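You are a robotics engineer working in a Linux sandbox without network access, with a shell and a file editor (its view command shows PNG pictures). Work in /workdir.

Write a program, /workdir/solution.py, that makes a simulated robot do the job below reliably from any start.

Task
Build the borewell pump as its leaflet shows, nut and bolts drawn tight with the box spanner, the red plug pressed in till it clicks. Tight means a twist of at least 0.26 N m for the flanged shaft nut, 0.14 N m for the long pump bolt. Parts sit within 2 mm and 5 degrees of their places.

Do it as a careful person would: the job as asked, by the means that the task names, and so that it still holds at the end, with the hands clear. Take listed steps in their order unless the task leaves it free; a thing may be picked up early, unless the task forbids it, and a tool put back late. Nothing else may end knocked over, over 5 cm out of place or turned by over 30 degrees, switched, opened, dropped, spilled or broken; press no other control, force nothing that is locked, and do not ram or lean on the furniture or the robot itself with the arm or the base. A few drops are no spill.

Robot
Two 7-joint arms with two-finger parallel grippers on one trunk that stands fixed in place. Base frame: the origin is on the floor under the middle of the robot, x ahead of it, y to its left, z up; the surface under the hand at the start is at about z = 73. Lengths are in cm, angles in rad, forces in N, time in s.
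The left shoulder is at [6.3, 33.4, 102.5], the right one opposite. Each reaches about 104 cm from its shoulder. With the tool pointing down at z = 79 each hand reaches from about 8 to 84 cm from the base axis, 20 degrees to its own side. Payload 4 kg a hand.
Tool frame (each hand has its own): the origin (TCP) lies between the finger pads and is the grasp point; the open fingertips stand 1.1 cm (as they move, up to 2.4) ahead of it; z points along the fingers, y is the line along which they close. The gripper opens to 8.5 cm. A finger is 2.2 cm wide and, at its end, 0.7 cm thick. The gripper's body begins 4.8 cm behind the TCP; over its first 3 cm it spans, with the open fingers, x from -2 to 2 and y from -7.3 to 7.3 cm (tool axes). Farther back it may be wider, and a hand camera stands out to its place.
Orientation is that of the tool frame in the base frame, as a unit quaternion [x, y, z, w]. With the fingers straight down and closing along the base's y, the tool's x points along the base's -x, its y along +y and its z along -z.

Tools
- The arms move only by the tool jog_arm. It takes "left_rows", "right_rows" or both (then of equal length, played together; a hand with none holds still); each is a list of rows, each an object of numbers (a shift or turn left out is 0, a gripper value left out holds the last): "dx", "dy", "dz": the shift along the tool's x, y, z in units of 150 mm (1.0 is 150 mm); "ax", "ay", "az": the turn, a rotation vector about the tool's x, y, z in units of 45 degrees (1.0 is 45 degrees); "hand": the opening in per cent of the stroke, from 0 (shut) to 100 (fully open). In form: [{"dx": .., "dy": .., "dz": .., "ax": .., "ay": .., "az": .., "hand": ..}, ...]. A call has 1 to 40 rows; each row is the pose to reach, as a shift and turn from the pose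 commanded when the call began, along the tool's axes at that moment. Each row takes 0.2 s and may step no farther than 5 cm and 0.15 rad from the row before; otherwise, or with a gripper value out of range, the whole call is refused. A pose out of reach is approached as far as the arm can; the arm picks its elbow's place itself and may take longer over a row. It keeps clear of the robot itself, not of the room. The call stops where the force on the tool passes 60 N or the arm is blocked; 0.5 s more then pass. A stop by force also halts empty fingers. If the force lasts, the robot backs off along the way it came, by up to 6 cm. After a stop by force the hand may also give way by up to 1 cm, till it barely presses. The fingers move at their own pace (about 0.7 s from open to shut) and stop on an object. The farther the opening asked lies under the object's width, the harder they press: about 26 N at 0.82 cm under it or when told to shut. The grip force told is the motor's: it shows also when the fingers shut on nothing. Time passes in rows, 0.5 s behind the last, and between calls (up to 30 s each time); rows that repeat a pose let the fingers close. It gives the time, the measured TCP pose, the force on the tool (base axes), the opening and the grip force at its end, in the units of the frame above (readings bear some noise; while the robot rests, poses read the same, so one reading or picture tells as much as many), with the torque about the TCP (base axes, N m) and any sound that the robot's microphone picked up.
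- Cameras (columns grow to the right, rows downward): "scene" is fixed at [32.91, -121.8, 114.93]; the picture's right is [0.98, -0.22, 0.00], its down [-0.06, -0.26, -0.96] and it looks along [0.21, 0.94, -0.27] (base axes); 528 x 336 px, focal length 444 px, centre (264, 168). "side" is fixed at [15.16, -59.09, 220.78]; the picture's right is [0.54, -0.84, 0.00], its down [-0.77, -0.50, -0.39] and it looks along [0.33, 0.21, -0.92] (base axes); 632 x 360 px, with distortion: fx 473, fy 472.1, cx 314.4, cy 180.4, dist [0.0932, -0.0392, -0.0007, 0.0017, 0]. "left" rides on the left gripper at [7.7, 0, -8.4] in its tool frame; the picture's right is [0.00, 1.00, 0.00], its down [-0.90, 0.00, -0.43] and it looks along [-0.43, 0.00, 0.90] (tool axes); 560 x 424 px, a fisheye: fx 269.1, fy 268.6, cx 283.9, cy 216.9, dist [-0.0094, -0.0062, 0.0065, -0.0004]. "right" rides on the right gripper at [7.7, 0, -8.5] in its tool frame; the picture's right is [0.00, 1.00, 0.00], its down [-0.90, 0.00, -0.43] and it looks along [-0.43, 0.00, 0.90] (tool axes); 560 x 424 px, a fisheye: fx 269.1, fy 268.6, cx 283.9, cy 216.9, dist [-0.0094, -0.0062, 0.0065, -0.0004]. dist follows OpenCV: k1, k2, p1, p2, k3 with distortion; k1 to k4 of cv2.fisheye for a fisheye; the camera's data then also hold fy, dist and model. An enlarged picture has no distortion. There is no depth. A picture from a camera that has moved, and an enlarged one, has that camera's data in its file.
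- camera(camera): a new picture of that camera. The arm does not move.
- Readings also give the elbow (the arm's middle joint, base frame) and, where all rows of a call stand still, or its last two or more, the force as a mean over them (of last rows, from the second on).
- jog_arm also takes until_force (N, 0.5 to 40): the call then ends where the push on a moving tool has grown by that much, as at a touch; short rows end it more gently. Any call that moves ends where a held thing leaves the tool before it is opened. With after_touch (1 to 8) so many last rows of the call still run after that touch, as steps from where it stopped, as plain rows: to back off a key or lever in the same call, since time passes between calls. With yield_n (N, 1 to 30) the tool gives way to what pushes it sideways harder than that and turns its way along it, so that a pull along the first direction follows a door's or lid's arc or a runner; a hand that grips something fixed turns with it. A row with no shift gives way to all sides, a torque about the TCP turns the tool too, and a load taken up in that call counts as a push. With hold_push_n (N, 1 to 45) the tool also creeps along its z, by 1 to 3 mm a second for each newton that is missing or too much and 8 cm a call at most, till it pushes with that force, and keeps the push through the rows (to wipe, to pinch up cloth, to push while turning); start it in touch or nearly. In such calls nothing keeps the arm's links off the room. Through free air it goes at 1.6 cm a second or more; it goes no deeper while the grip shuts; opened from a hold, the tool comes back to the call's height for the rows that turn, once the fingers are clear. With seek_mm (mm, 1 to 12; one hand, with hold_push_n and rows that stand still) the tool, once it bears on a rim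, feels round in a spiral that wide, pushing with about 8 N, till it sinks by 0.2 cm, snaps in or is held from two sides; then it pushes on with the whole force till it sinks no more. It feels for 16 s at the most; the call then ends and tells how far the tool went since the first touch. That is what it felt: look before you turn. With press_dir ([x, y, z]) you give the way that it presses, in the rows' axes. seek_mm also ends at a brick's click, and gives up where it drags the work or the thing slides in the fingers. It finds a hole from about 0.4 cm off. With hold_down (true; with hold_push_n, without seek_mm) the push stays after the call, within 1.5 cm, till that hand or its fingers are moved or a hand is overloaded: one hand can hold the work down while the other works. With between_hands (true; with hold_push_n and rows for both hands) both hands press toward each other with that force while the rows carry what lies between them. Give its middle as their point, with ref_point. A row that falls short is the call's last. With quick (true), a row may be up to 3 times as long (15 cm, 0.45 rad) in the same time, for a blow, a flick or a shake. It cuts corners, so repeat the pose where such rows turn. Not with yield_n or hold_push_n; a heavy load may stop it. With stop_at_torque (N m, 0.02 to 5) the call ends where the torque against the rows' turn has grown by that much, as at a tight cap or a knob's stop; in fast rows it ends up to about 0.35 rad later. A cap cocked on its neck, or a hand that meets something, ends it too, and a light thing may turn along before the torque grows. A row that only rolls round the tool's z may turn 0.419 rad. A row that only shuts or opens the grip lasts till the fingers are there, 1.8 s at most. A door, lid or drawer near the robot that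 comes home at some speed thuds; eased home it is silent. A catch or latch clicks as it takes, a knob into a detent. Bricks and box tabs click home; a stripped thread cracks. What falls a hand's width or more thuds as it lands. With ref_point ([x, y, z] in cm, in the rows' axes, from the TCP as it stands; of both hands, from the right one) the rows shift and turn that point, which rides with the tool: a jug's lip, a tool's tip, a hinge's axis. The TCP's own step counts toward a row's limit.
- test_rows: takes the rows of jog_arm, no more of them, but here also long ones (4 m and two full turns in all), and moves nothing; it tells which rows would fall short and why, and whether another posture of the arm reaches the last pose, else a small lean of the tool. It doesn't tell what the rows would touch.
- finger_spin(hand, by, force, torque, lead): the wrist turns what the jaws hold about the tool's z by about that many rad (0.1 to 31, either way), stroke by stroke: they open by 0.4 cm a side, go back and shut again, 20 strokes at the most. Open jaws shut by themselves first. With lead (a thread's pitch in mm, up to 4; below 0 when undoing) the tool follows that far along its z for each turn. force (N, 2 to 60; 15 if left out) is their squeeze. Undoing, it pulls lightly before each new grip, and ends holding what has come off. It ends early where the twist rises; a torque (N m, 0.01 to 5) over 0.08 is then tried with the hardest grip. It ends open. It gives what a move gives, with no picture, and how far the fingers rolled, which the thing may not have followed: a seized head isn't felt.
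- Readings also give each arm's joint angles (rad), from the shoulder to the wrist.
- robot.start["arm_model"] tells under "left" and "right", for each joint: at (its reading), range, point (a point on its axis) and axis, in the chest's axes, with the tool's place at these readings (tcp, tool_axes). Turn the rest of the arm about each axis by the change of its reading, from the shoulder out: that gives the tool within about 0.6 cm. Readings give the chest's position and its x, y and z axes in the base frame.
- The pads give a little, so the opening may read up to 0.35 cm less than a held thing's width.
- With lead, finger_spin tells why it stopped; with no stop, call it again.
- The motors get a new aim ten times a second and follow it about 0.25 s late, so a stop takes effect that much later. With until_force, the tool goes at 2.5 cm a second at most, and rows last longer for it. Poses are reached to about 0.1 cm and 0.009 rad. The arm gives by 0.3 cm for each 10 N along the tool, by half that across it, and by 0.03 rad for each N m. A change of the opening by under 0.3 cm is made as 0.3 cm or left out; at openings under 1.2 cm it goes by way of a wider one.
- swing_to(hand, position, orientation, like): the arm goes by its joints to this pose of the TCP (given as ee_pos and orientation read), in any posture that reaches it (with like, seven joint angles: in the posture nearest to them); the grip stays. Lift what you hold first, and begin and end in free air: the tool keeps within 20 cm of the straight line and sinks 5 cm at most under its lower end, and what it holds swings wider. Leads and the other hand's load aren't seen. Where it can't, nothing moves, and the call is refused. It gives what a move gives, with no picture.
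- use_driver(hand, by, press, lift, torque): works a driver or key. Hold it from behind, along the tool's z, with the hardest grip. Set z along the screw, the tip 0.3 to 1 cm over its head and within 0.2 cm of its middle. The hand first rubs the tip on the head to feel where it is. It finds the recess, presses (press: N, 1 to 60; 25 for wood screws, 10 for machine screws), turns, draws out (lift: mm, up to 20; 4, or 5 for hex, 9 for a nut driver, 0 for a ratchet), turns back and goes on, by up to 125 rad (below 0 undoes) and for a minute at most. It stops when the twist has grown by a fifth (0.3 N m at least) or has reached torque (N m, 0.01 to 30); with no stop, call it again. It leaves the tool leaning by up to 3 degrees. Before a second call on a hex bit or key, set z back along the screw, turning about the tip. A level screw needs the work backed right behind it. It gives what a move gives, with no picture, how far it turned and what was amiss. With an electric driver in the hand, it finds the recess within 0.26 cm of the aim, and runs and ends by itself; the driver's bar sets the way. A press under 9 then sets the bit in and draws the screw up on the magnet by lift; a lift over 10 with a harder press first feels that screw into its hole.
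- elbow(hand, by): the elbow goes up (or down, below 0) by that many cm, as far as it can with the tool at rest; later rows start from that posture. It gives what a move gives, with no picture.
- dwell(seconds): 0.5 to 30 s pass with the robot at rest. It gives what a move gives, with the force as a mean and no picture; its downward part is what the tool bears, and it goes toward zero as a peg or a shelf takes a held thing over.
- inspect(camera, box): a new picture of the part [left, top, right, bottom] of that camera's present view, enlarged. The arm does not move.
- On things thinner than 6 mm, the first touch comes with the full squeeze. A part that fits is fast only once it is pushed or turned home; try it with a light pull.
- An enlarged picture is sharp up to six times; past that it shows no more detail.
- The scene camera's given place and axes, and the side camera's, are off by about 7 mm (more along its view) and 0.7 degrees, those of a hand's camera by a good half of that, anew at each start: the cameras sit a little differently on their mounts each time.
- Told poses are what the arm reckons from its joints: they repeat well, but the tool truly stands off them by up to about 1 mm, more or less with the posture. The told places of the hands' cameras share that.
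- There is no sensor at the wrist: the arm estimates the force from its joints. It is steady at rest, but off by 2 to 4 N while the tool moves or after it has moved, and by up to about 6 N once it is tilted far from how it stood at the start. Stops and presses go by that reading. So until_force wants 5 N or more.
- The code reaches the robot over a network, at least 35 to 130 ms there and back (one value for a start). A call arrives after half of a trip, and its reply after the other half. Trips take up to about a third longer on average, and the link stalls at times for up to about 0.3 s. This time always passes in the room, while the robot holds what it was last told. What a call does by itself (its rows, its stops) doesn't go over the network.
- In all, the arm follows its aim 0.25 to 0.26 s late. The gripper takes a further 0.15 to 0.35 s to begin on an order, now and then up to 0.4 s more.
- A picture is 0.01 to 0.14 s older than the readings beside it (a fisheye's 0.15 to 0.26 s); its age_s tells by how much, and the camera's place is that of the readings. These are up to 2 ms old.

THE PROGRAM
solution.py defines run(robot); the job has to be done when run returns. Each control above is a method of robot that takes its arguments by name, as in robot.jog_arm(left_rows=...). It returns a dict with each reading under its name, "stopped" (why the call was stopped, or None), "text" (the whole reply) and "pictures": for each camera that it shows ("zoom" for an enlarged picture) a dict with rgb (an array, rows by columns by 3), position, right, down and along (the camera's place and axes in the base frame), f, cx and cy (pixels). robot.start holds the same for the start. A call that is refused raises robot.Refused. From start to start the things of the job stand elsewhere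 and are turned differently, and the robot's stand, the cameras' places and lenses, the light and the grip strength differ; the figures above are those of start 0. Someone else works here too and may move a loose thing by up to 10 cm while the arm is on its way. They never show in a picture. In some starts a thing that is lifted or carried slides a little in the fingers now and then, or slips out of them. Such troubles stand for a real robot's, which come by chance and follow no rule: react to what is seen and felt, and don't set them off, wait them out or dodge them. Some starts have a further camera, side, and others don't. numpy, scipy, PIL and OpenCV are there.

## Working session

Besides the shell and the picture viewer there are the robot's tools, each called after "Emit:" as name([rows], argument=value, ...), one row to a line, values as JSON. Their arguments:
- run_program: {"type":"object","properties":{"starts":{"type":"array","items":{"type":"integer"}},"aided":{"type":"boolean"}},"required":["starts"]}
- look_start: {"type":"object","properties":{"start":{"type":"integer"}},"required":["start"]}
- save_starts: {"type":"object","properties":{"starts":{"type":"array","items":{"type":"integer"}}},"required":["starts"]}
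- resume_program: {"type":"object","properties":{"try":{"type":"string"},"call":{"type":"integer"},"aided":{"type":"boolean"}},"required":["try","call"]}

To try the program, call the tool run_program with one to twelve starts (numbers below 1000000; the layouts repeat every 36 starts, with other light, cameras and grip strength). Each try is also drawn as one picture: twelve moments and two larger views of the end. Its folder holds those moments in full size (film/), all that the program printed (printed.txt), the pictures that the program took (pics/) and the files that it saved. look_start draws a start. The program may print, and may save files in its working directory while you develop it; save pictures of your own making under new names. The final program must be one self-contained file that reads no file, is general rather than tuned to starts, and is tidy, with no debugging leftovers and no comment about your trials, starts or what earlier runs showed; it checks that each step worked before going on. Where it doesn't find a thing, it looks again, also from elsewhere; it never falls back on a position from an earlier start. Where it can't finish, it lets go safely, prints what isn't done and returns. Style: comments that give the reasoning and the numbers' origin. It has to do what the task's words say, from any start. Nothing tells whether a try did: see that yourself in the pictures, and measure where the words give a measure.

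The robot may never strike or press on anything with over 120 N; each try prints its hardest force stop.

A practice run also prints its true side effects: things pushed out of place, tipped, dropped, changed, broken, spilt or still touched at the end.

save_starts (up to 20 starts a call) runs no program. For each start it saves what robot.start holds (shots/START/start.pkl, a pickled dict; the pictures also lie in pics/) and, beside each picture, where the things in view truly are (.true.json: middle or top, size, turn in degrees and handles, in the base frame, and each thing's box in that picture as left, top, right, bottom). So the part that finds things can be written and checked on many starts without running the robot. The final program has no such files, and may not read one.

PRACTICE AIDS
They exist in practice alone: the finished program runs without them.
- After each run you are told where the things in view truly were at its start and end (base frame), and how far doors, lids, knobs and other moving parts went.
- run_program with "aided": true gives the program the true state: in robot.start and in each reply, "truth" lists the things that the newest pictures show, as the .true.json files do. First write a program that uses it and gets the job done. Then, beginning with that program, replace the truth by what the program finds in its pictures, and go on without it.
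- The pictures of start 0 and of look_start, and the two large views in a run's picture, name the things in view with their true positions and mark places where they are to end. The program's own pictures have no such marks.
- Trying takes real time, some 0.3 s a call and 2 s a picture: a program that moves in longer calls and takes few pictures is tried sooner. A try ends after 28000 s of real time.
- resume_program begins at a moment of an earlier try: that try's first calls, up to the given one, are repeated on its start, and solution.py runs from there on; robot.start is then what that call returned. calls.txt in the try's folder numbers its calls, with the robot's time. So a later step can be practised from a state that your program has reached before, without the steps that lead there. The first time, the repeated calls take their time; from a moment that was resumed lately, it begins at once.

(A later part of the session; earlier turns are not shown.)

```bash
cd /workdir && cat src/a_head.py src/b_vision.py src/c_shapes.py
```

```text
"""Builds the borewell pump of the leaflet."""
import contextlib
import itertools
import math

import cv2
import numpy as np
from scipy.optimize import least_squares
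from scipy.spatial.transform import Rotation

UP = np.array([0.0, 0.0, 1.0])
DEG = math.pi / 180


class Trouble(Exception):
    """A step cannot be done; the text says why."""


class Slipped(Trouble):
    """What the fingers held has left them."""


class Blocked(Trouble):
    """The arm cannot get to a pose; another one may do."""


# ---------------------------------------------------------------- poses

def spin(vector):
    return Rotation.from_rotvec(vector).as_matrix()


def about_z(angle):
    return spin(UP * angle)


def wrap(angle, period=2 * math.pi):
    return (angle + period / 2) % period - period / 2


def unit(v):
    return v / (np.linalg.norm(v, axis=-1, keepdims=True) + 1e-12)


def level(heading):
    return np.array([math.cos(heading), math.sin(heading), 0.0])


def swing_onto(a, b):
    """The least turn that takes the unit vector a to b."""
    axis = np.cross(a, b)
    if np.linalg.norm(axis) < 1e-9:
        axis = np.cross(a, [0.6, 0.8, 0.0])
    return spin(unit(axis) * math.atan2(np.linalg.norm(np.cross(a, b)), a @ b))


class Pose:
    """A place p and axes R (columns). a @ b chains poses; a(points) maps points out of a."""

    def __init__(self, p, R=None):
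        self.p = np.array(p, float)
        self.R = np.eye(3) if R is None else np.array(R, float)

    def __matmul__(self, other):
        return Pose(self.p + self.R @ other.p, self.R @ other.R)

    def __call__(self, points):
        return np.asarray(points, float) @ self.R.T + self.p

    def inv(self):
        return Pose(-self.R.T @ self.p, self.R.T)

    def moved(self, shift):
        return Pose(self.p + shift, self.R)

    def nudged(self, by):
        """Shifted by by[:3] and turned on the spot by the rotation vector by[3:]."""
        return Pose(self.p + by[:3], spin(by[3:]) @ self.R)

    def beyond(self, other):
        """The shift and turn that nudge the other pose onto this one."""
        return np.r_[self.p - other.p, Rotation.from_matrix(self.R @ other.R.T).as_rotvec()]

    def turned(self, R, pivot):
        return Pose(pivot + R @ (self.p - pivot), R @ self.R)

    @property
    def yaw(self):
        return math.atan2(self.R[1, 0], self.R[0, 0])

    @property
    def tilt(self):
        return math.acos(np.clip(self.R[2, 2], -1, 1))


def hand_axes(heading, lean):
    """Tool axes with the camera's side toward `heading` and the fingers leaning that way."""
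    out = level(heading)
    x = out * math.cos(lean) + UP * math.sin(lean)
    z = out * math.sin(lean) - UP * math.cos(lean)
    return np.column_stack([x, np.cross(z, x), z])


def fingertip(opening):
    """How far the fingertips stand ahead of the TCP: they swing on links 5.7 cm long, from
    1.1 cm when open to 2.4 cm when shut."""
    return math.sqrt(5.715 ** 2 - (min(opening, 8.5) / 2 - 0.56) ** 2) - 3.26


# ---------------------------------------------------------------- fitting shapes to pictures

DARK = 25  # Grey levels added before colours are compared by ratio, to drown the grain of dark areas.
FAINT = 0.035  # A relative colour step of this size is as likely grain or wood as a part's edge.


class Shape:
    """The edges of a thing in its own frame, and the solids that hide them from a camera."""

    def __init__(self, gap=0.12):
        self.gap = gap
        # Per edge point: its place, the edge's direction, and a place just off the surface.
        self.pts, self.tan, self.off = np.zeros((3, 0, 3))
        self.solids, self.boxes, self.walls, self.lumps = [], [], [], []

    def add(self, pts, tan, out):
        self.pts, self.tan = np.vstack([self.pts, pts]), np.vstack([self.tan, tan])
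        self.off = np.vstack([self.off, pts + 0.035 * out])
        return self

    def ring(self, r, z, at=(0, 0), out=(1, 1)):
        a = np.linspace(0, 2 * math.pi, int(np.clip(6.3 * r / self.gap, 20, 90)), endpoint=False)
        radial = np.c_[np.cos(a), np.sin(a), 0 * a]
        return self.add(np.r_[at, z] + r * radial, np.cross(UP, radial), out[0] * radial + out[1] * UP)

    def line(self, a, b, out):
        n = int(np.clip(np.linalg.norm(np.subtract(b, a)) / self.gap, 4, 30))
        pts = a + np.outer(np.arange(1, n + 1) / (n + 1), np.subtract(b, a))
        return self.add(pts, np.tile(unit(np.subtract(b, a)), (n, 1)), np.array(out))

    def loop(self, corners, out=(1, 1)):
        """A level polygon, its corners given counter-clockwise."""
        for a, b in zip(corners, np.roll(corners, -1, axis=0)):
            self.line(a, b, out[0] * np.cross(unit(b - a), UP) + out[1] * UP)
        return self

    def hexagon(self, flats, z, at=(0, 0), phase=0.0, out=(1, 1)):
        return self.loop(hex_corners(flats, z, at, phase), out)

    def solid(self, profile, at=(0, 0)):
        """A turned body from its (radius, height) outline, rastered at 0.1 mm."""
        outline = np.array([corner[:2] for corner in profile], float)
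        low = outline[:, 1].min() - 0.01
        cells = np.round((outline - [0, low]) * 100).astype(np.int32)
        grid = np.zeros((cells[:, 1].max() + 2, cells[:, 0].max() + 2), np.uint8)
        self.solids.append((cv2.fillPoly(grid, [cells], 1) > 0, low, at))
        return self

    def turned(self, profile, at=(0, 0)):
        """A turned body, outlined counter-clockwise. Each corner gives a ring (bar those with a
        third entry, which hardly show), and each outer wall a silhouette."""
        outline = np.array([corner[:2] for corner in profile], float)
        sides = unit(outline - np.roll(outline, 1, axis=0))
        for i, (r, z) in enumerate(outline):
            run = sides[i] + sides[(i + 1) % len(sides)]
            if r > 0 and len(profile[i]) == 2:
                self.ring(r, z, at, (run[1], -run[0]))
            if r == outline[i - 1, 0] > 0 and z - outline[i - 1, 1] > 0.45:
                self.walls.append((r, outline[i - 1, 1], z, at))
        return self.solid(profile, at)

    def screen(self, low, high):
        """A box that only hides edges."""
        self.boxes.append((np.array(low), np.array(high)))
        return self

    def block(self, low, high):
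        """A box, by the edges of its top."""
        (x0, y0, _), (x1, y1, z) = low, high
        return self.screen(low, high).loop(np.array([(x0, y0, z), (x1, y0, z), (x1, y1, z), (x0, y1, z)]))

    def lump(self, middle, half, bevel):
        """A box with bevelled edges, of which only the outline shows."""
        signs = np.stack(np.meshgrid(*[(-1, 1)] * 3), -1).reshape(-1, 1, 3)
        self.lumps.append((middle + signs * (np.array(half) - bevel * (1 - np.eye(3)))).reshape(-1, 3))
        return self.screen(np.subtract(middle, half) + bevel / 2 + 0.02, np.add(middle, half) - bevel / 2 - 0.02)

    def stacked(self, other, z):
        """Adds another shape, raised by z."""
        up = z * UP
        self.pts, self.off = np.vstack([self.pts, other.pts + up]), np.vstack([self.off, other.off + up])
        self.tan = np.vstack([self.tan, other.tan])
        self.solids += [(grid, low + z, at) for grid, low, at in other.solids]
        self.walls += [(r, z0 + z, z1 + z, at) for r, z0, z1, at in other.walls]
        return self

    def edges(self, eye):
        """The edge points and their directions that can be seen from `eye` (own frame)."""
        pts, tan, off = [self.pts], [self.tan], [self.off]
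        for r, z0, z1, at in self.walls:
            out = eye[:2] - at
            if np.linalg.norm(out) > 1.5 * r:
                z = np.linspace(z0, z1, int(np.clip((z1 - z0) / self.gap, 4, 60)))[1:-1]
                for side in (-1, 1):
                    radial = level(math.atan2(out[1], out[0]) + side * math.acos(r / np.linalg.norm(out)))
                    pts.append(np.r_[at, 0] + r * radial + np.outer(z, UP))
                    tan.append(np.tile(UP, (len(z), 1)))
                    off.append(pts[-1] + 0.035 * radial)
        for corners in self.lumps:
            rays = (corners - eye) @ swing_onto(UP, unit(corners.mean(0) - eye))
            rim = corners[cv2.convexHull(np.float32(rays[:, :2] / rays[:, 2:]), returnPoints=False).ravel()]
            for a, b in zip(rim, np.roll(rim, 1, axis=0)):
                pts.append(np.linspace(a, b, int(np.linalg.norm(b - a) / self.gap) + 2)[1:-1])
                tan.append(np.tile(unit(b - a), (len(pts[-1]), 1)))
                off.append(pts[-1])
        seen = ~self.hides(np.vstack(off), eye)
        return np.vstack(pts)[seen], np.vstack(tan)[seen]

    def hides(self, pts, eye):
        steps = np.r_[np.arange(0.05, 2.5, 0.07), np.arange(2.5, 15, 0.25)].astype(np.float32)
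        x, y, z = (pts.T.astype(np.float32)[..., None]
                   + unit(eye - pts).T.astype(np.float32)[..., None] * steps)
        hidden = np.zeros(len(pts), bool)
        for grid, low, at in self.solids:
            col = np.minimum(np.hypot(x - at[0], y - at[1]) * 100 + 0.5, grid.shape[1] - 1)
            row = np.clip((z - low) * 100 + 0.5, 0, grid.shape[0] - 1)
            hidden |= grid[row.astype(np.int32), col.astype(np.int32)].any(1)
        for low, high in self.boxes:
            hidden |= crosses_box(pts, eye, low, high)
        return hidden


def hex_corners(flats, z, at=(0, 0), phase=0.0):
    a = phase + np.arange(6) * math.pi / 3
    r = flats / math.sqrt(3)
    return np.c_[at[0] + r * np.cos(a), at[1] + r * np.sin(a), z + 0 * a]


def crosses_box(pts, eye, low, high):
    d = eye - pts
    d = np.where(np.abs(d) < 1e-9, 1e-9, d)
    a, b = (low - pts) / d, (high - pts) / d
    return np.maximum(np.minimum(a, b).max(1), 0) < np.minimum(np.maximum(a, b).min(1), 1)


def gripper_boxes(opening):
    """Boxes in the tool frame round the pads, their links and the body, which block the view."""
    h, tip = opening / 2, fingertip(opening)
    boxes = [((-2, -7.5, -15), (2, 7.5, -4.7))]
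    for half, y0, y1, z0, z1 in ((1.17, h - 0.05, h + 1.4, tip - 3.9, tip + 0.07),
                                 (2.0, min(h, 0.5 * h + 0.3), h + 3.4, -4.8, tip - 3.7)):
        boxes += [((-half, y0, z0), (half, y1, z1)), ((-half, -y1, z0), (half, -y0, z1))]
    return np.array(boxes, float)


class View:
    """One picture of a hand camera. `fix` is how the camera truly sits against its told pose."""

    def __init__(self, picture, fix=None, tool=None, opening=8.5):
        self.rgb = np.asarray(picture['rgb'])
        axes = np.column_stack([picture['right'], picture['down'], picture['along']])
        self.told = Pose(picture['position'], Rotation.from_matrix(axes).as_matrix())
        self.cam = self.told if fix is None else self.told @ fix
        self.f = np.array([picture['f'], picture.get('fy', picture['f'])], float)
        # The told centre counts from the corner of the first pixel, arrays from its middle.
        self.centre = np.array([picture['cx'], picture['cy']], float) - 0.5
        self.dist = picture['dist'] if picture.get('model') == 'fisheye' else None
        self.tool, self.opening, self.screen = tool, opening, None  # A screen is a shape and pose in the way.
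        self.size = np.array(self.rgb.shape[1::-1])
        self.soft, self.fields = {}, {}

    def project(self, pts, cam=None):
        x = (cam or self.cam).inv()(pts)
        if self.dist is None:
            return x[..., :2] / np.maximum(x[..., 2:], 0.1) * self.f + self.centre
        r = np.hypot(x[..., 0], x[..., 1]) + 1e-9
        t = np.arctan2(r, x[..., 2])
        t = t * (1 + sum(k * t ** (2 * i + 2) for i, k in enumerate(self.dist)))
        return x[..., :2] * (t / r)[..., None] * self.f + self.centre

    def scale(self, point):
        """Pixels per cm at a point."""
        d = self.cam.inv()(point)
        return self.f[0] / max(d[2] if self.dist is None else np.linalg.norm(d), 1.0)

    def shows(self, pts):
        uv = self.project(pts)
        seen = ((uv > 4) & (uv < self.size - 5)).all(1)
        if self.tool is not None:
            back = self.tool.inv()
            for low, high in gripper_boxes(self.opening):
                seen &= ~crosses_box(back(pts), back(self.cam.p), low, high)
        if self.screen is not None:
            shape, pose = self.screen
            seen &= ~shape.hides(pose.inv()(pts), pose.inv()(self.cam.p))
        return seen

    def smooth(self, blur):
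        if blur not in self.soft:
            self.soft[blur] = cv2.GaussianBlur(self.rgb.astype(np.float32), (0, 0), blur) + DARK
        return self.soft[blur]

    def edge_points(self, shape, pose):
        pts, tan = shape.edges(pose.inv()(self.cam.p))
        seen = self.shows(pose(pts))
        return pts[seen], tan[seen]

    def normals(self, pose, pts, tan):
        uv = self.project(pose(pts))
        along = unit(self.project(pose(pts + 0.01 * tan)) - uv)
        return uv, np.c_[-along[:, 1], along[:, 0]]

    def slopes(self, pose, pts):
        """How the pixels of a thing's points move as its pose is nudged (points x 2 x 6)."""
        world = pose(pts)
        shift = np.stack([self.project(world + 0.01 * e) - self.project(world) for e in np.eye(3)], -1) * 100
        return np.dstack([shift, np.cross((world - pose.p)[:, None], shift)])

    def contrast(self, uv, normal, offsets, blur):
        """The colour step across each model edge at the given offsets from it, as a share of
        the brightness there, so that an edge counts the same in dim and in bright light."""
        along = np.c_[normal[:, 1], -normal[:, 0]]
        sides = []
        for side in (-0.6 * blur, 0.6 * blur):
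            at = uv[:, None] + normal[:, None] * (offsets + side)[:, None]
            sides.append(sum(cv2.remap(self.smooth(blur), np.float32(at + along[:, None] * slide * blur),
                                       None, cv2.INTER_LINEAR, borderMode=cv2.BORDER_REPLICATE)
                             for slide in (-1.5, 0, 1.5)))
        return np.linalg.norm((sides[1] - sides[0]) / sides[0].mean(1, keepdims=True), axis=2)

    def match(self, uv, normal, reach, blur):
        """For each model edge point the offset to the likeliest picture edge, and its weight."""
        step = max(0.5, reach / 10)
        offsets = np.arange(-round(reach / step) - 1, round(reach / step) + 2) * step
        c = self.contrast(uv, normal, offsets, blur)
        a, b, d = c[:, :-2], c[:, 1:-1], c[:, 2:]
        firm = b ** 2 / (b ** 2 + FAINT ** 2)
        merit = ((b >= a) & (b > d)) * firm * b ** 0.3 * np.exp(-(offsets[1:-1] / reach) ** 2 * 1.5)
        pick = np.arange(len(uv)), merit.argmax(1)
        between = 0.5 * (a - d)[pick] / np.minimum((a - 2 * b + d)[pick], -1e-9)
        return offsets[1:-1][pick[1]] + np.clip(between, -0.5, 0.5) * step, firm[pick] * (merit[pick] > 0)


def edge_field(image, blur):
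    """Per pixel a complex number: its size (0 to 1) tells how sure an edge is there, its angle is
    twice that of the edge's normal. A strong edge counts little more than a clear one."""
    gx, gy = (cv2.Sobel(np.log(image), cv2.CV_32F, *d) * (0.15 * blur) for d in ((1, 0), (0, 1)))
    size = np.sqrt((gx * gx + gy * gy).sum(2)) + 1e-9
    return ((gx + 1j * gy) ** 2).sum(2) / size / (size + 3 * FAINT)


def slide(view, shape, pose, span, spread):
    """Slides the shape's outline over the picture by up to `span` cm, in the two ways that its
    leeway makes likeliest; gives the best score and pose."""
    pts, tan = view.edge_points(shape, pose)
    if len(pts) < 15:
        return 0.0, pose
    keep = np.linspace(0, len(pts) - 1, min(len(pts), 260)).astype(int)
    uv, normal = view.normals(pose, pts[keep], tan[keep])
    slopes = view.slopes(pose, pts[keep]) @ spread
    ways = np.linalg.pinv(slopes.mean(0))
    ways /= np.linalg.norm(slopes @ ways, axis=1).max(0)  # Each moves the fastest point by one pixel.
    scale = view.scale(pose(pts.mean(0)))
    step = max(1.0, 0.035 * scale, span * scale / 30)
    blur = max(1.0, round(1.6 * step) / 2)
    if blur not in view.fields:
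        view.fields[blur] = np.pad(edge_field(view.smooth(blur), blur), 1)
    n = int(span * scale / step) + 1
    grid = np.stack(np.meshgrid(*[np.arange(-n, n + 1) * step] * 2)).reshape(2, -1)
    u, v = np.clip(np.rint(uv[..., None] + slopes @ ways @ grid + 1).astype(np.int32), 0,
                   view.size[:, None] + 1).swapaxes(0, 1)
    agree = (view.fields[blur][v, u] * ((normal @ [1, -1j]) ** 2)[:, None]).real
    score = np.maximum(agree, -0.1).mean(0)
    return score.max(), pose.nudged(spread @ ways @ grid[:, score.argmax()])


class Fit:
    """A fitted pose. `score` is the share of the model's visible edges that the picture shows;
    `cov` is the covariance of its shift and turn in the base axes."""

    def __init__(self, pose, score=0.0, cov=None):
        self.pose, self.score, self.cov = pose, score, cov


def leeway(shift, turn, axes=np.eye(3), pivot=(0, 0, 0)):
    """How far a pose may be off, in cm along and degrees about the given axes, as a 6 x 6 root
    of its covariance. 0 holds that freedom fast. It turns about a point `pivot` away from it."""
    spread = np.kron(np.eye(2), axes) * np.r_[np.ones(3) * shift, np.ones(3) * turn * DEG]
    spread[:3, 3:] = np.cross(pivot, spread[3:, 3:].T).T
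    return spread


def refine(views, shape, pose, spread, start=0.08):
    """Draws the shape's edges onto those of the pictures by weighted Gauss-Newton steps.
    `start` is the distance in cm from which edges are first drawn in."""
    total = np.zeros(6)
    for stage, reach_cm in enumerate((start, start * 0.7, 0.045, 0.03, 0.02, 0.02)):
        if stage % 2 == 0:
            seen = [view.edge_points(shape, pose) for view in views]
        rows, misses, weights, gates = [], [], [], []
        for view, (pts, tan) in zip(views, seen):
            if len(pts) < 15:
                continue
            reach = max(1.6, reach_cm * view.scale(pose(pts.mean(0))))
            uv, normal = view.normals(pose, pts, tan)
            miss, weight = view.match(uv, normal, reach, max(1.0, round(reach / 2.5) / 2))
            rows.append((normal[..., None] * view.slopes(pose, pts)).sum(1))
            misses.append(miss)
            weights.append(weight)
            gates.append(np.full(len(pts), reach / 2.5))
        if not rows:
            return Fit(pose)
        J, miss, weight, gate = np.vstack(rows) @ spread, *map(np.concatenate, (misses, weights, gates))
        step = np.zeros(6)
        for _ in range(4):
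            # Neighbouring points err together, so about ten count as one reading.
            w = weight / (1 + ((miss - J @ step) / gate) ** 2) / gate ** 2 / 10
            information = J.T @ (J * w[:, None]) + np.eye(6)
            step = np.linalg.solve(information, J.T @ (w * miss) - total)
        total += step
        pose = pose.nudged(spread @ step)
    score = (weight * np.exp(-((miss - J @ step) / (1.6 * gate)) ** 2)).mean()
    return Fit(pose, float(score), spread @ np.linalg.solve(information, spread.T))


def locate(view, shape, guesses, span, spread, keep=2):
    """The best fit near any of the guessed poses, each searched `span` cm around."""
    found = sorted((slide(view, shape, pose, span, spread) for pose in guesses), key=lambda pair: -pair[0])
    return max((refine([view], shape, pose, spread) for _, pose in found[:keep]), key=lambda fit: fit.score)


# ---------------------------------------------------------------- the things
# Outlines are (radius, height) in cm from each thing's own underside, measured on the parts.

SOCKET = [(2.4, 0.48), (2.68, 0.48), (2.77, 0), (2.9, 0)]
LUG = 4.0  # The bolts stand this far from the pump's axis.
SHANK = 15.8  # A bolt's length under its flange.
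STUD = 14.69  # The height of the shaft's threaded end.


def spigot(z):
    """The rim of a casing part whose shoulder is at z; the next part's socket goes over it."""
    return [(2.9, z), (2.645, z), (2.645, z + 0.33), (2.524, z + 0.45), (2.4, z + 0.45)]


def base_shape():
    shape = Shape(0.2).block((-4.59, -6.6, 0), (4.59, 6.6, 0.55))
    for corner in ((3.5, 5.5), (-3.5, 5.5), (-3.5, -5.5), (3.5, -5.5)):
        shape.hexagon(1.04, 1.0, corner)
    shape.turned([(0, 0.55), (2.9, 0.55, 0)] + spigot(4.5) + [(2.4, 4.2, 0), (0, 4.2)])
    for y in (-LUG, LUG):
        shape.turned([(0.31, 2.7, 0), (0.895, 2.7), (0.895, 4.1), (0.67, 4.1), (0.31, 3.75)], (0, y))
    shape.solid([(0, 3.9), (0.55, 3.9), (0.55, 13.3), (0.28, 13.7), (0.28, 14.6), (0.17, STUD), (0, STUD)])
    for corner in hex_corners(1.11, 5.0):
        shape.line(corner, corner + 8 * UP, unit(corner * [1, 1, 0]))
    shape.gap = 0.06
    return shape.hexagon(1.11, 13.3).ring(0.2, STUD)


HEAD_LUG = [(0.325, 0.5), (0.745, 0.5), (0.745, 2.6), (0.477, 2.6), (0.325, 2.44)]


def head_shape():
    shape = Shape().turned(SOCKET + [(2.9, 2.35), (2.65, 2.6), (1.64, 2.6), (1.64, 4.2), (1.4, 4.2),
                                     (1.3, 4.09), (1.3, 2.24), (2.4, 2.24, 0)])
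    for y in (-LUG, LUG):
        shape.turned(HEAD_LUG, (0, y))
    return shape


def tube_shape():
    return Shape(0.1).turned([(0.5, 0, 0), (0.835, 0), (0.835, 2.2), (0.59, 2.2), (0.59, 7.8, 0), (0.5, 7.8, 0)])


def bolt_shape():
    shape = Shape(0.06).turned([(0, 0), (0.28, 0, 0), (0.28, SHANK, 0), (0.64, SHANK), (0.64, SHANK + 0.08, 0),
                                (0.5, SHANK + 0.13, 0), (0.45, 16.55, 0), (0, 16.55)])
    for corner in hex_corners(1.0, SHANK + 0.25):
        shape.line(corner, corner + 0.5 * UP, unit(corner * [1, 1, 0]))
    shape.hexagon(1.0, 16.55).hexagon(0.91, 16.6)
    shape.gap = 0.02  # Both ends of the bright thread get much weight, or one may be taken for the other.
    shape.ring(0.3, 0.06, out=(1, 0)).ring(0.3, 1.8, out=(1, 0))
    shape.gap = 0.25
    return shape


def rack_shape():
    shape = Shape(0.25).block((-2.2, -8, 0), (2.2, 8, 4.4))
    for y, r in ((-4.6, 0.93), (1.7, 0.38), (6.2, 0.38)):
        shape.ring(r, 4.41, (0, y), (-1, 1))
    return shape


def leaflet_shape():
    """The leaflet's board: its foot runs along y, and it leans back toward x at 60 degrees."""
    shape = Shape(1.0)
    left, right, up = np.array([-1.5, 21.3, 0.05]), np.array([-1.5, -21.3, 0.05]), np.array([15, 0, 26])
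    return shape.line(left, right, UP).line(left, left + up, UP).line(right, right + up, UP)


def outline(bulk, grown=0.0):
    """Points round a bulk's foot, counter-clockwise."""
    a = (np.arange(32) + 0.5) * math.pi / 16
    out = np.c_[np.cos(a), np.sin(a), 0 * a]
    return np.sign(out) * [bulk[0], bulk[1], 0] + out * (bulk[2] + grown)


def outside(points, bulk):
    """How far points lie outside of a bulk as seen from above, in its own frame."""
    beyond = np.abs(points[..., :2]) - bulk[:2]
    return np.linalg.norm(np.maximum(beyond, 0), axis=-1) + np.minimum(beyond.max(-1), 0) - bulk[2]


class Thing:
    """One thing on the table. `loose` ones are still to be fitted, and others may move them;
    `perched` ones stand in the rack or on a peg; `begun` ones have been handled already."""
    begun = False

    def __init__(self, kind, pose, loose=False, perched=False):
        self.kind, self.pose, self.loose, self.perched = kind, pose, loose, perched

    @property
    def middle(self):
        return self.pose([0, 0, self.kind.height / 2])

    @property
    def tipped(self):
        return self.pose.tilt > 35 * DEG

    @property
    def hull(self):
        """Points round its bulk, at heights no more than 2 cm apart."""
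        foot = outline(self.kind.bulk)
        return self.pose(np.vstack(np.linspace(foot, foot + self.kind.height * UP, int(self.kind.height / 2) + 2)))

    @property
    def blocks(self):
        return [(self.pose @ Pose([*at, 0]), bulk) for at, bulk in self.kind.blocks]


class Kind:
    """One sort of thing.
    bulk: the room that it takes, a box of half sizes x and y grown by a radius, and its height.
    colour: log(red / green), log(blue / green) and log(green), each less the table's; taken so,
    they stay the same in any light. `face` is the height at which most of that colour shows.
    period: the turn in degrees after which it looks the same (0 if it is round).
    grip: the width across which the fingers take it, and the height that their tips keep.
    rests: the tilts in degrees at which it can come to rest after a fall.
    waists: heights and widths across which it can be taken when it lies so.
    more: further bulks that rise from it, each with its place."""

    def __init__(self, name, shape, bulk, colour, face, period=0, grip=(0, 0), rests=(), waists=(), more=()):
        self.name, self.shape, self.bulk, self.colour, self.face = name, shape, bulk, colour, face
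        self.period, self.radius, self.height = period * DEG, bulk[2], bulk[3]
        self.width, self.floor = grip
        self.rests, self.waists = rests, waists
        self.blocks = [((0, 0), bulk), *more]
        self.points = np.vstack([shape.pts, *shape.lumps])

    def turnings(self, pose, most):
        """The pose turned about its axis by up to `most` degrees either way, in steps of some
        1 mm at its corners: a fit draws edges in from no farther."""
        step = 2 if self.bulk[1] else 10
        count = int(most / step) if self.period else 0
        return [pose @ Pose([0, 0, 0], about_z(k * step * DEG)) for k in range(-count, count + 1)]

    def resting(self, place, R):
        """Its pose when it rests, turned by R, with its middle over a place."""
        return Pose(place - np.r_[R[:2, 2] * self.height / 2, (self.points @ R[2]).min()], R)


BROWN, STEEL = (0.24, -0.08, -0.55), (-0.13, 0.2, 0.0)
BASE = Kind('base', base_shape(), (4.6, 6.6, 0, 0.55), (0.51, 0.04, -0.75), 0.55, 180,
            more=[((0, 0), (0, LUG, 0.9, 4.1)), ((0, 0), (0, 0, 2.9, 4.95)), ((0, 0), (0, 0, 0.64, STUD))])
RACK = Kind('rack', rack_shape(), (2.2, 8, 0, 4.4), BROWN, 3.5, 180)
TRAY = Kind('tray', Shape(0.25).block((-1.57, -4.5, 0), (1.57, 4.5, 0.6)), (1.57, 4.5, 0, 0.6), BROWN, 0.6, 180)
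LEAFLET = Kind('leaflet', leaflet_shape(), (1.5, 21.3, 0, 2.6), (-0.14, 0.17, 0.5), 2.6, 90,
               more=[((8 + z * 0.29, 0), (10 - z * 0.29, 21.3, 0, z + 2)) for z in range(0, 26, 2)])
# In the hand the spanner is measured by its tube alone: its rounded handle would spoil the fit.
TUBE = tube_shape().screen((-3.3, -0.9, 7.7), (3.3, 0.9, 9.6))
HOLSTER = Shape(0.06).ring(0.93, 4.0, out=(-1, 1))  # The mouth of the hole that it stands in.
SPANNER = Kind('spanner', tube_shape().lump((0, 0, 8.7), (3.2, 0.775, 0.89), 0.35),
               (3.2, 0.8, 0, 9.6), (0.08, -0.68, 0.2), 8.9, 180, (1.6, 6.8), [90], [(8.7, 6.4)])
WASHER = Kind('washer', Shape().turned([(0.69, 0), (1.5, 0), (1.5, 0.4), (0.756, 0.4, 0), (0.69, 0.32)]),
              (0, 0, 1.5, 0.4), (0.62, 0, -0.45), 0.4, 0, (3.0, -0.6), [90], [(0.2, 3.0)])
IMPELLER = Kind('impeller',
                Shape().turned([(0.6, 0, 0), (1.3, 0), (1.3, 0.5), (2.25, 0.5), (2.25, 1.2), (0.9, 1.2),
                                (0.9, 2.0), (0.6, 2.0, 0)]).hexagon(1.16, 2.0, out=(-1, 1)),
                (0, 0, 2.25, 2.0), (-0.14, 0.22, -0.85), 1.0, 60, (4.5, 0.12), [90, 180], [(0.85, 4.5)])
BOWL = Kind('bowl', Shape().turned(SOCKET + spigot(2.0)).turned([(1, 1.49), (2.11, 1.49), (2.11, 1.6), (1, 1.6)]),
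            (0, 0, 2.9, 2.45), (-0.09, 0.055, 0.28), 1.5, 0, (5.8, 0.25), [90, 180], [(1.0, 5.8)])
SLEEVE = Kind('sleeve', Shape().turned([(0.72, 0), (0.945, 0), (0.945, 1.2), (0.748, 1.2), (0.668, 1.1)]),
              (0, 0, 0.945, 1.2), BROWN, 0.7, 0, (1.89, 0.12), [90], [(0.6, 1.89)])
NUT = Kind('nut', Shape(0.06).turned([(0.31, 0), (0.95, 0), (0.95, 0.11), (0.875, 0.23), (0.5, 0.23, 0),
                                      (0.5, 1.0, 0), (0.31, 1.0)]).hexagon(1.0, 1.0),
           (0, 0, 0.95, 1.0), STEEL, 0.3, 60, (1.0, 0.33), [116, 180], [(0.06, 1.9)])
VALVE = Kind('valve body', Shape().turned(SOCKET + spigot(3.4) + [(2.4, 3.3, 0), (1.48, 3.3), (1.35, 3.17),
                                                                  (1.35, 2.8), (2.4, 2.8, 0)]),
             (0, 0, 2.9, 3.85), STEEL, 2.4, 0, (5.8, 0.9), [90, 180], [(1.7, 5.8)])
POPPET = Kind('poppet',
              Shape().turned([(0, 0), (1.135, 0), (1.29, 0.15), (1.29, 0.6), (1.9, 0.6), (1.9, 0.8), (1.805, 0.8),
                              (1.805, 0.94), (1.65, 1.1), (0.64, 1.1), (0.64, 2.48), (0.54, 2.6), (0, 2.6)]),
              (0, 0, 1.9, 2.6), (-0.54, 0.69, -0.57), 1.0, 0, (1.28, 1.25), [127, 180], [(0.7, 3.8)])
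HEAD = Kind('head', head_shape(), (0, 1.85, 2.9, 4.2), (0.12, -0.2, -0.35), 1.8, 180, (3.28, 2.75),
            [90, 124, 180], [(1.2, 5.8), (3.9, 3.28)])
EYE = Shape(0.04).turned(HEAD_LUG)
PLUG = Kind('plug', Shape().turned([(0, 0), (1.25, 0), (1.25, 0.65), (1.8, 0.65), (1.8, 1.6), (1.65, 1.75), (0, 1.75)]),
            (0, 0, 1.8, 1.75), (0.88, 0.16, -0.55), 1.3, 0, (3.6, 0.25), [50, 90, 180], [(1.1, 3.6)])
BOLT = Kind('bolt', bolt_shape(), (0, 0, 0.64, 16.6), STEEL, 16.6, 60, (1.28, SHANK - 0.75), [91.3], [(SHANK, 1.28)])
LONG = (BOLT, SPANNER)
```

```bash
cd /workdir && cat src/d_hand.py src/e_calib.py src/f_survey.py src/g_room.py
```

```text
# ---------------------------------------------------------------- one arm

UPPER_ARM, FOREARM, WRIST = 42.07, 31.43, 30.95  # Link lengths of the arm model; the last ends at the TCP.
STROKE = 8.5
PLUMB = 25.5 * DEG  # With the fingers leaning this much, the hand's camera looks straight down.


class Hand:
    """An arm with its gripper and camera. `pose` is where the tool was last sent or seen: rows
    are reckoned from it, so that the noise of the readings stays out of the moves."""

    def __init__(self, robot, side):
        self.robot, self.side = robot, side
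        self.read(robot.start)
        self.pose = self.measured
        self.lens = View(robot.start['pictures'][side])
        self.mounts = [self.measured.inv() @ self.lens.told]
        self.fix = Pose([0, 0, 0])
        self.chest = Pose(robot.start['chest position'], np.transpose(robot.start['chest axes']))
        self.model = {key: np.array(value, float) for key, value in robot.start['arm_model'][side].items()}
        self.shoulder = self.chest(self.model['point'][1])
        self.inward = -np.sign(self.shoulder[1])  # Headings grow toward the other arm by this sign.

    def read(self, reply):
        def own(key):
            return np.array(reply[f'{self.side}_{key}'], float)
        self.reply = reply
        self.measured = Pose(own('ee_pos'), Rotation.from_quat(own('orientation')).as_matrix())
        self.force, self.torque, self.joints = own('force'), own('wrist_torque'), own('joint angles')
        self.width = float(own('gripper_width'))
        return reply

    def said(self, words):
        return words in self.reply['text']

    @property
    def mount(self):
        """The camera's told pose in the tool frame, as a mean over all pictures so far."""
        first = self.mounts[0]
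        return first.nudged(np.median([mount.beyond(first) for mount in self.mounts], axis=0))

    def bearing(self, point):
        return math.atan2(point[1] - self.shoulder[1], point[0] - self.shoulder[0])

    def heading(self, pose):
        """The way that the camera's side faces, within half a turn of straight out from the
        shoulder; the wrist's dead zone lies at that half turn."""
        out = self.bearing(pose.p)
        return out + wrap(math.atan2(pose.R[0, 1], -pose.R[1, 1]) - out)

    def bend(self, pose):
        """How far the wrist bends at this pose with the elbow up; None if it is out of reach."""
        span = pose.p - WRIST * pose.R[:, 2] - self.shoulder
        d = np.linalg.norm(span)
        if not 27 < d < UPPER_ARM + FOREARM - 0.9:  # Near full stretch the arm gets inexact.
            return None
        along = (UPPER_ARM ** 2 - FOREARM ** 2 + d * d) / (2 * d)
        elbow = span * along / d + math.sqrt(UPPER_ARM ** 2 - along ** 2) * unit(UP - span * span[2] / d ** 2)
        bend = math.acos(np.clip(unit(span - elbow) @ pose.R[:, 2], -1, 1))
        return bend if bend < 1.95 else None  # The joint ends at 2.04 rad.

    def tool_at(self, joints):
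        """The tool's pose at these joint angles, by the arm model."""
        model, pose = self.model, self.chest
        for point, axis, turn in zip(model['point'], model['axis'], joints - model['at']):
            pose = pose @ Pose([0, 0, 0]).turned(spin(axis * turn), point)
        return pose @ Pose(model['tcp'], model['tool_axes'].T)

    def posture(self, pose, like=None):
        """Joint angles for a pose, with the elbow up and all joints well within their ranges.
        Of the wrist's two ways to get there it takes the easier, or the one `like` has."""
        low, high = self.model['range'].T

        def strain(joints):
            miss = self.tool_at(joints).beyond(pose) * np.repeat([3, 100], 3)
            return np.r_[miss, joints[2], 0.5 * joints[4], (joints[4:] / 2.4) ** 4]

        seeds = [like[4:]] if like is not None else itertools.product([0], (1, -1), (2, -2))
        return min((least_squares(strain, [self.bearing(pose.p) * self.inward, 0.6, 0, 1.4, *seed], bounds=(low, high), ftol=1e-3)
                    for seed in seeds), key=lambda found: found.cost).x

    def reaches(self, poses):
        """Whether the arm, in the posture that it has now, could follow these poses."""
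        picked = np.unique(np.linspace(0, len(poses) - 1, 40).astype(int))
        text = self.robot.test_rows(**self.rows([poses[i] for i in picked]))['text']
        if 'fall short' in text: print('   TEST', self.joints.round(2), text[-200:])
        return 'fall short' not in text

    def glide(self, start, goal, step, turn=0.13):
        """Poses from start to goal, at most `step` cm and `turn` rad apart."""
        swivel = self.heading(goal) - self.heading(start)
        rest = Rotation.from_matrix(start.R.T @ about_z(-swivel) @ goal.R).as_rotvec()
        n = max(1, math.ceil(max(np.linalg.norm(goal.p - start.p) / step,
                                 (abs(swivel) + np.linalg.norm(rest)) / turn)))
        return [Pose(start.p + t * (goal.p - start.p), about_z(t * swivel) @ start.R @ spin(t * rest))
                for t in np.arange(1, n + 1) / n]

    def rows(self, poses, opening=None):
        rows = []
        for pose in poses:
            by = (self.pose.inv() @ pose).beyond(Pose([0, 0, 0])) / np.repeat([15, 45 * DEG], 3)
            rows.append(dict(zip(('dx', 'dy', 'dz', 'ax', 'ay', 'az'), by.tolist())))
            if opening is not None:
                rows[-1]['hand'] = float(np.clip(100 * opening / STROKE, 0, 100))
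        return {self.side + '_rows': rows}

    def follow(self, poses, opening=None, **options):
        """Plays the poses as rows; False if the arm was stopped or fell short."""
        for i in range(0, len(poses), 40):
            reply = self.read(self.robot.jog_arm(**self.rows(poses[i:i + 40], opening), **options))
            self.pose = poses[i:i + 40][-1]
            off = self.measured.beyond(self.pose)
            halted = reply['stopped'] or self.said('stopped in row')
            if halted or np.linalg.norm(off[:3]) > 0.6 or np.linalg.norm(off[3:]) > 0.04 or 'hold_push_n' in options:
                if not halted and 'hold_push_n' not in options: print('   OFF', off, self.joints, reply['text'].split('\n')[:2], reply['text'].split('\n')[-2:])
                self.pose = self.measured
                return False
        return True

    def move(self, goal, step=2.0, **options):
        return self.follow(self.glide(self.pose, goal, step), **options)

    def shift(self, by, step=1.0, **options):
        return self.move(self.pose.moved(by), step, **options)

    def grip(self, opening):
        self.follow([self.pose], opening)
        return self.width

    def swing(self, joints):
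        """Goes to these joint angles, in stages so short that the way is the straight one.
        A stage that is refused, as happens where the wrist is stretched out, is skipped."""
        for stride in (0.9, 0.4):
            for stage in np.linspace(self.joints, joints, int(np.abs(joints - self.joints).max() / stride) + 2)[1:]:
                pose = self.tool_at(stage)
                with contextlib.suppress(self.robot.Refused):
                    self.read(self.robot.swing_to(hand=self.side, position=pose.p.tolist(), like=stage.tolist(),
                                                  orientation=Rotation.from_matrix(pose.R).as_quat().tolist()))
                    self.pose = self.measured
            print('   swung', self.joints.round(2), 'off %.2f' % np.abs(self.joints - joints).max())
            if np.abs(self.joints - joints).max() < 0.5:
                return

    def aimed(self, eye, heading, lean=PLUMB):
        """The tool pose that puts the camera at `eye`."""
        R = hand_axes(heading, lean)
        return Pose(eye - R @ self.mount.p, R)

    def look(self, points=None, radius=0.0):
        """A picture; if points are given, enlarged to show `radius` cm around each."""
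        # Pictures lag by up to 0.26 s, so the arm has to have been at rest for that long.
        self.read(self.robot.dwell(seconds=0.5))
        if points is None:
            picture = self.robot.camera(camera=self.side)['pictures'][self.side]
        else:
            camera = self.pose @ self.mount @ self.fix
            size, points = self.lens.size, np.atleast_2d(points)
            at = self.lens.project(points, camera)
            around = self.lens.f[0] * radius / np.maximum(np.linalg.norm(points - camera.p, axis=1), radius)[:, None]
            low, high = (at - around).min(0), (at + around).max(0)
            half = int(np.clip((high - low).max() / 2, 40, size[1] // 2))
            u, v = np.clip((low + high) / 2, half, size - half).astype(int).tolist()
            reply = self.robot.inspect(camera=self.side, box=[u - half, v - half, u + half, v + half])
            picture = reply['pictures']['zoom']
        view = View(picture, self.fix, opening=self.width)
        self.mounts.append(self.measured.inv() @ view.told)
        self.pose = view.tool = view.told @ self.mount.inv()
        return view


def calibrate(hand, base):
    """Finds how the hand's camera truly sits, from views of the base with the hand turned and
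    leaned in several ways: only the true mount makes them all agree. Gives the base's pose."""
    views = []
    for turn, lean in ((60, 25), (90, 0), (30, 48), (0, 25), (-35, 25), (-60, 48), (-70, 25), (-90, 0), (0, 0)):
        tool = hand.facing(base.p + 5 * UP, 27, turn * DEG, lean * DEG)
        if hand.bend(tool) is not None:
            hand.travel(tool)
            views.append(hand.look(base.p + 5 * UP, 8.5))
    for span, loose in ((2.6, 0.6), (0.4, 0.3)):
        fits = []
        for view in views:
            view.cam = view.told @ hand.fix
            guesses = [base.moved(k * loose * unit(view.cam.p - base.p)) for k in range(-3, 4)]
            fit = locate(view, BASE.shape, guesses, span, leeway(loose, 1.0), 3)
            if fit.score > 0.4:
                # The told pose of the tool is itself off by some 0.5 mm and 0.07 degrees.
                noise = fit.cov + leeway(0.05, 0.07) ** 2
                fits.append((view.told, view.cam.inv() @ fit.pose, np.linalg.inv(np.linalg.cholesky(noise))))
        if len(fits) < 4:
            raise Trouble('the base does not show clearly enough to set the camera by')

        def unpack(x):
            return Pose(x[:3], spin(x[3:6])), Pose(base.p + x[6:9], about_z(base.yaw + x[9]))

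        def misfit(x):
            fix, pose = unpack(x)
            prior = x[:6] / np.repeat([0.6, 0.6 * DEG], 3)  # How far the cameras are said to be off.
            return np.concatenate([prior] + [white @ (told @ fix @ seen).beyond(pose) for told, seen, white in fits])

        hand.fix, base = unpack(least_squares(misfit, np.zeros(10), loss='soft_l1', f_scale=2).x)
    return base


# ---------------------------------------------------------------- finding things by their colour

GRAIN = 0.2  # cm per cell of the maps.


def blank(image, points, value=0):
    """Fills the hull of these pixels."""
    cv2.fillConvexPoly(image, cv2.convexHull(np.int32(np.rint(points))), value)


class Survey:
    """Maps of the table from a round of pictures, out to the reach of the arm."""

    def __init__(self, views, table):
        self.views, self.table = views, table
        self.cells = np.dstack(np.meshgrid(np.arange(15, 97, GRAIN), np.arange(-95, 40, GRAIN), 0.0))
        self.open = [np.ones(view.rgb.shape[:2], np.float32) for view in views]
        self.tints = []
        for view in views:
            log = np.log(view.smooth(0.6))
            tint = np.dstack([log[..., 0] - log[..., 1], log[..., 2] - log[..., 1], log[..., 1]])
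            uv, weight = self.lookup(view, table)
            under = cv2.remap(tint, uv, None, cv2.INTER_LINEAR)
            self.tints.append(tint - np.median(under[weight > 0.1], axis=0))  # Most of it is bare table.
        # How unlike the table each pixel is: wood varies far more in brightness than in hue.
        self.odd = [np.linalg.norm(tint / np.float32([0.03, 0.04, 0.3]), axis=2) for tint in self.tints]
        # Things are sought only on the table top: within the hull of the widest stretch of wood.
        wood = np.uint8(self.mosaic([np.float32(odd < 3) for odd in self.odd], table) > 0.6)
        stretches, _ = cv2.findContours(cv2.erode(wood, None, iterations=4), cv2.RETR_EXTERNAL, cv2.CHAIN_APPROX_NONE)
        hull = cv2.convexHull(max(stretches, key=cv2.contourArea))
        self.free = cv2.fillConvexPoly(0 * wood, hull, 1)
        self.edge = np.float32(hull * GRAIN + self.cells[0, 0, :2])

    def lookup(self, view, z):
        """The pixel of each cell at height z, and how well the view shows it."""
        places = self.cells[2::5, 2::5] + z * UP
        flat = places.reshape(-1, 3)
        weight = view.shows(flat) * np.clip(1 - np.hypot(*(flat - view.cam.p)[:, :2].T) / 42, 0, 1) ** 2
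        return [cv2.resize(np.float32(a), self.cells.shape[1::-1])
                for a in (view.project(places), cv2.erode(weight.reshape(places.shape[:2]), None))]

    def mosaic(self, images, z):
        total, weights = 0, 1e-4
        for view, image, unhidden in zip(self.views, images, self.open):
            uv, weight = self.lookup(view, z)
            weight *= cv2.remap(unhidden, uv, None, cv2.INTER_LINEAR)
            total, weights = total + weight * cv2.remap(image, uv, None, cv2.INTER_LINEAR), weights + weight
        return total / weights

    def likeness(self, colour, z):
        """Per cell, the share of the pictures in which it has this colour rather than the table's."""
        spread = np.float32(np.abs(colour) * 0.15 + [0.035, 0.035, 0.22])
        owns = [np.linalg.norm((tint - np.float32(colour)) / spread, axis=2) for tint in self.tints]
        return self.mosaic([np.clip((odd - own) / 1.5, 0, 1) * np.clip(3.2 - own, 0, 1)
                            for odd, own in zip(self.odd, owns)], z)

    def claim(self, thing):
        """Marks a thing as explained: nothing else is sought where it stands, nor in its pixels."""
        for pose, bulk in thing.blocks:
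            foot = pose(outline(bulk, 0.3))
            foot = np.vstack(np.linspace(foot, np.roll(foot, 1, axis=0), 8))  # The lens bends long sides.
            corners = np.vstack([foot, foot + (bulk[3] + 0.2) * pose.R[:, 2]])
            blank(self.free, (corners - self.cells[0, 0])[:, :2] / GRAIN)
            for view, unhidden in zip(self.views, self.open):
                blank(unhidden, view.project(corners))

    def sightings(self, kind, count=1, lift=0.0, least=0.2, bulk=None):
        """The best places where the kind's colour fills its outline (or that of another bulk)
        and bare wood surrounds it."""
        bulk, face = (bulk, bulk[3]) if bulk else (kind.bulk, kind.face)
        like = self.likeness(kind.colour, self.table + lift + face) * self.free
        around = like + 0.5 * self.mosaic([np.clip(odd - 2.5, 0, 1) for odd in self.odd], self.table) * self.free
        half = int((math.hypot(*bulk[:2]) + bulk[2] + 2.5) / GRAIN)
        grid = np.dstack(np.meshgrid(*[np.arange(-half, half + 1) * GRAIN] * 2, 0.0))
        yaws = np.arange(-45, 45 if kind is LEAFLET else 135, 4 if bulk[1] else 180) * DEG
        scores = []
        for yaw in yaws:
            local = grid @ about_z(yaw)
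            out = outside(local, bulk)
            inside, band = out <= 0, (out > 0.7) & (out < 2.2)
            if kind is LEAFLET:  # Only its foot is sought; the rest of the board rises behind that.
                band &= local[..., 0] < bulk[0]
            scores.append(cv2.filter2D(like, -1, inside / inside.sum()) - cv2.filter2D(around, -1, band / band.sum()))
        best, found = np.max(scores, axis=0), []
        while len(found) < count and best.max() > least:
            cell = np.unravel_index(best.argmax(), best.shape)
            yaw = yaws[np.argmax([score[cell] for score in scores])]
            found.append(Pose(self.cells[cell] + (self.table + lift) * UP, about_z(yaw)))
            found[-1].score = best.max()
            best[outside(found[-1].inv()(self.cells), bulk) < bulk[2] + 1] = -1
        return found

    def standing(self, kind, count):
        return [] if kind in LONG else self.sightings(kind, count)

    def fallen(self, kind, count):
        """Rough poses of things of this kind that lie on their sides."""
        flat = spin([0, kind.rests[0] * DEG, 0])
        if kind is SPANNER:  # Its handle shows best.
            return [pose @ Pose([0, -8.7, 0.8], spin([-math.pi / 2, 0, 0]))
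                    for pose in self.sightings(kind, count, least=0.1, bulk=(3.2, 0.8, 0, 1.2))]
        bulk = (0, 8, 0.3, 0.6) if kind is BOLT else (0, 0, math.sqrt(kind.radius * kind.height / 2), kind.radius)
        return [kind.resting(pose.p, pose.R @ about_z(math.pi / 2) @ flat)
                for pose in self.sightings(kind, count, least=0.05, bulk=bulk)]

    def fixture(self, kind):
        """A big thing that stays put: found by its colour, then set right by its edges."""
        for pose in self.sightings(kind):
            fits = [refine(self.views, kind.shape, pose @ Pose([0, y, 0]), leeway([1, 1, 0], [0, 0, 4]), 0.6)
                    for y in (-0.8, 0, 0.8)]
            best = max(fits, key=lambda fit: fit.score).pose
            return Thing(kind, refine(self.views, kind.shape, best, leeway([1, 1, 0], [0, 0, 4]), 0.3).pose)
        raise Trouble(f'the {kind.name} is nowhere to be seen')


# ---------------------------------------------------------------- keeping clear of things

def skin(low, high, gap):
    """Points on the faces of a box."""
    ticks = [np.linspace(a, b, int((b - a) / gap) + 2) for a, b in zip(low, high)]
    grid = np.stack(np.meshgrid(*ticks), -1).reshape(-1, 3)
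    return grid[((grid == low) | (grid == high)).any(1)]


def hand_skin(opening):
    """Points on the hand, in the tool frame: finger, links and palm, then cameras and wrist."""
    h, tip = opening / 2, fingertip(opening)
    crank = 0.58 - math.asin((h - 0.56) / 5.715)  # The outer link runs from the finger's heel to a crank.
    link = np.linspace((0, h + 2.57, tip - 5.3), (0, 3.06 + 3.17 * math.cos(crank), -9 + 3.17 * math.sin(crank)), 6)
    half = np.vstack([skin((-1.1, h, tip - 0.7), (1.1, h + 0.7, tip), 0.4),
                      skin((-1.1, h, tip - 3.8), (1.1, h + 1.3, tip - 0.7), 0.6),
                      skin((-1.4, h, tip - 5.5), (1.4, h + 3.2, tip - 3.8), 0.8),
                      *[skin(joint - (1.1, 1.8, 0.8), joint + (1.1, 0.8, 0.8), 1.2) for joint in link],
                      skin((-2, 0, -10), (2, 4.3, -4.8), 1.0), skin((-6, 0, -12.5), (-3.5, 2.5, -7.8), 1.3),
                      skin((3.5, 0, -12.8), (10.5, 1.9, -7.6), 1.3), skin((3.5, 0, -17.5), (8.7, 5.2, -12.8), 1.3)])
    wrist = [outline((0, 0, 4.8)) - z * UP for z in np.arange(9.5, WRIST + 5, 1.3)]
    return np.vstack([half, half * [1, -1, 1], *wrist])


def grasp_skin(width):
    """Points on the hand both as it comes down round a thing of this width and as it holds it."""
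    return np.vstack([hand_skin(width + GAPE), hand_skin(width)])


GAPE = 1.6  # The jaws come down this much wider than the thing.
FIST = hand_skin(0)
RUN_UP = 0.5  # A push begins this far from the part.


def pushes(kind):
    """Tool poses from which the shut fingertips push a part, standing at the origin, along x.
    They keep a flat side ahead and may lean over the part; the straightest come first."""
    pads = FIST[:, 2] > fingertip(0) - 3.7
    leans = itertools.product((0, -10, 15, 30, 40, 48, 55), (0, -10, 10, -20, 20, -33, 33, -45, 45, -52, 52))
    for fore, side in sorted(leans, key=np.linalg.norm):
        for quarter in range(4):
            R = spin([0, fore * DEG, 0]) @ spin([side * DEG, 0, 0]) @ hand_axes(quarter * 90 * DEG, 0)
            pose = Pose([0, 0, 0.3 - (FIST @ R[2]).min()], R)  # The hand stays 3 mm over the table.
            pose = pose.moved(-pose([0, 0, (1.0 - pose.p[2]) / R[2, 2]]) * [1, 1, 0])  # Centred 1 cm up.
            x, y, z = pose(FIST).T
            if pads[z.argmin()]:
                touch = x[pads & (z < kind.height + 0.3)].max() + kind.radius  # The part's middle as it is pushed.
                if (np.hypot(x - touch - RUN_UP / 2, y) > kind.radius + RUN_UP)[~pads & (z < kind.height + 0.3)].all():
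                    yield pose.moved([-touch - RUN_UP, 0, 0])


class Room:
    """The things on the table. All of them stand on it, so a map of heights tells what is free."""
    CORNER, CELLS = np.array([-10.0, -130.0]), (1100, 750)

    def __init__(self):
        self.table = 73.0  # As told; the base's measured place replaces it.
        self.edge = None  # The outline of the table top, as far as it was seen.
        self.things = []
        self.dropped = set()  # Kinds of which a part has fallen, and so may lie any way up.

    def inside(self, point):
        """How far a place lies within the table top."""
        return cv2.pointPolygonTest(self.edge, (float(point[0]), float(point[1])), True)

    def heights(self, margin, floor=0.0, but=None):
        """The map, with each thing grown by a margin and nothing lower than `floor` over the table.
        Tall things are grown wider still: they may lean by 2 degrees."""
        tops = np.full(self.CELLS, self.table + floor, np.float32)
        blocks = []
        for pose, bulk in (block for thing in self.things if thing is not but for block in thing.blocks):
            foot = outline(bulk, margin + 0.035 * max(bulk[3] * pose.R[2, 2] - 5, 0))
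            blocks.append(pose(np.vstack([foot - margin * UP, foot + (bulk[3] + margin) * UP])))
        for corners in sorted(blocks, key=lambda corners: corners[:, 2].max()):
            if corners[:, 2].max() > self.table + floor:
                blank(tops, (corners[:, :2] - self.CORNER) / GRAIN, corners[:, 2].max())
        return tops

    def shortfall(self, tops, points):
        """By how much the points have to rise to clear the map."""
        col, row = np.clip(np.rint((points[:, :2] - self.CORNER) / GRAIN), 0, np.array(self.CELLS[::-1]) - 1).astype(int).T
        return (tops[row, col] - points[:, 2]).max()
```

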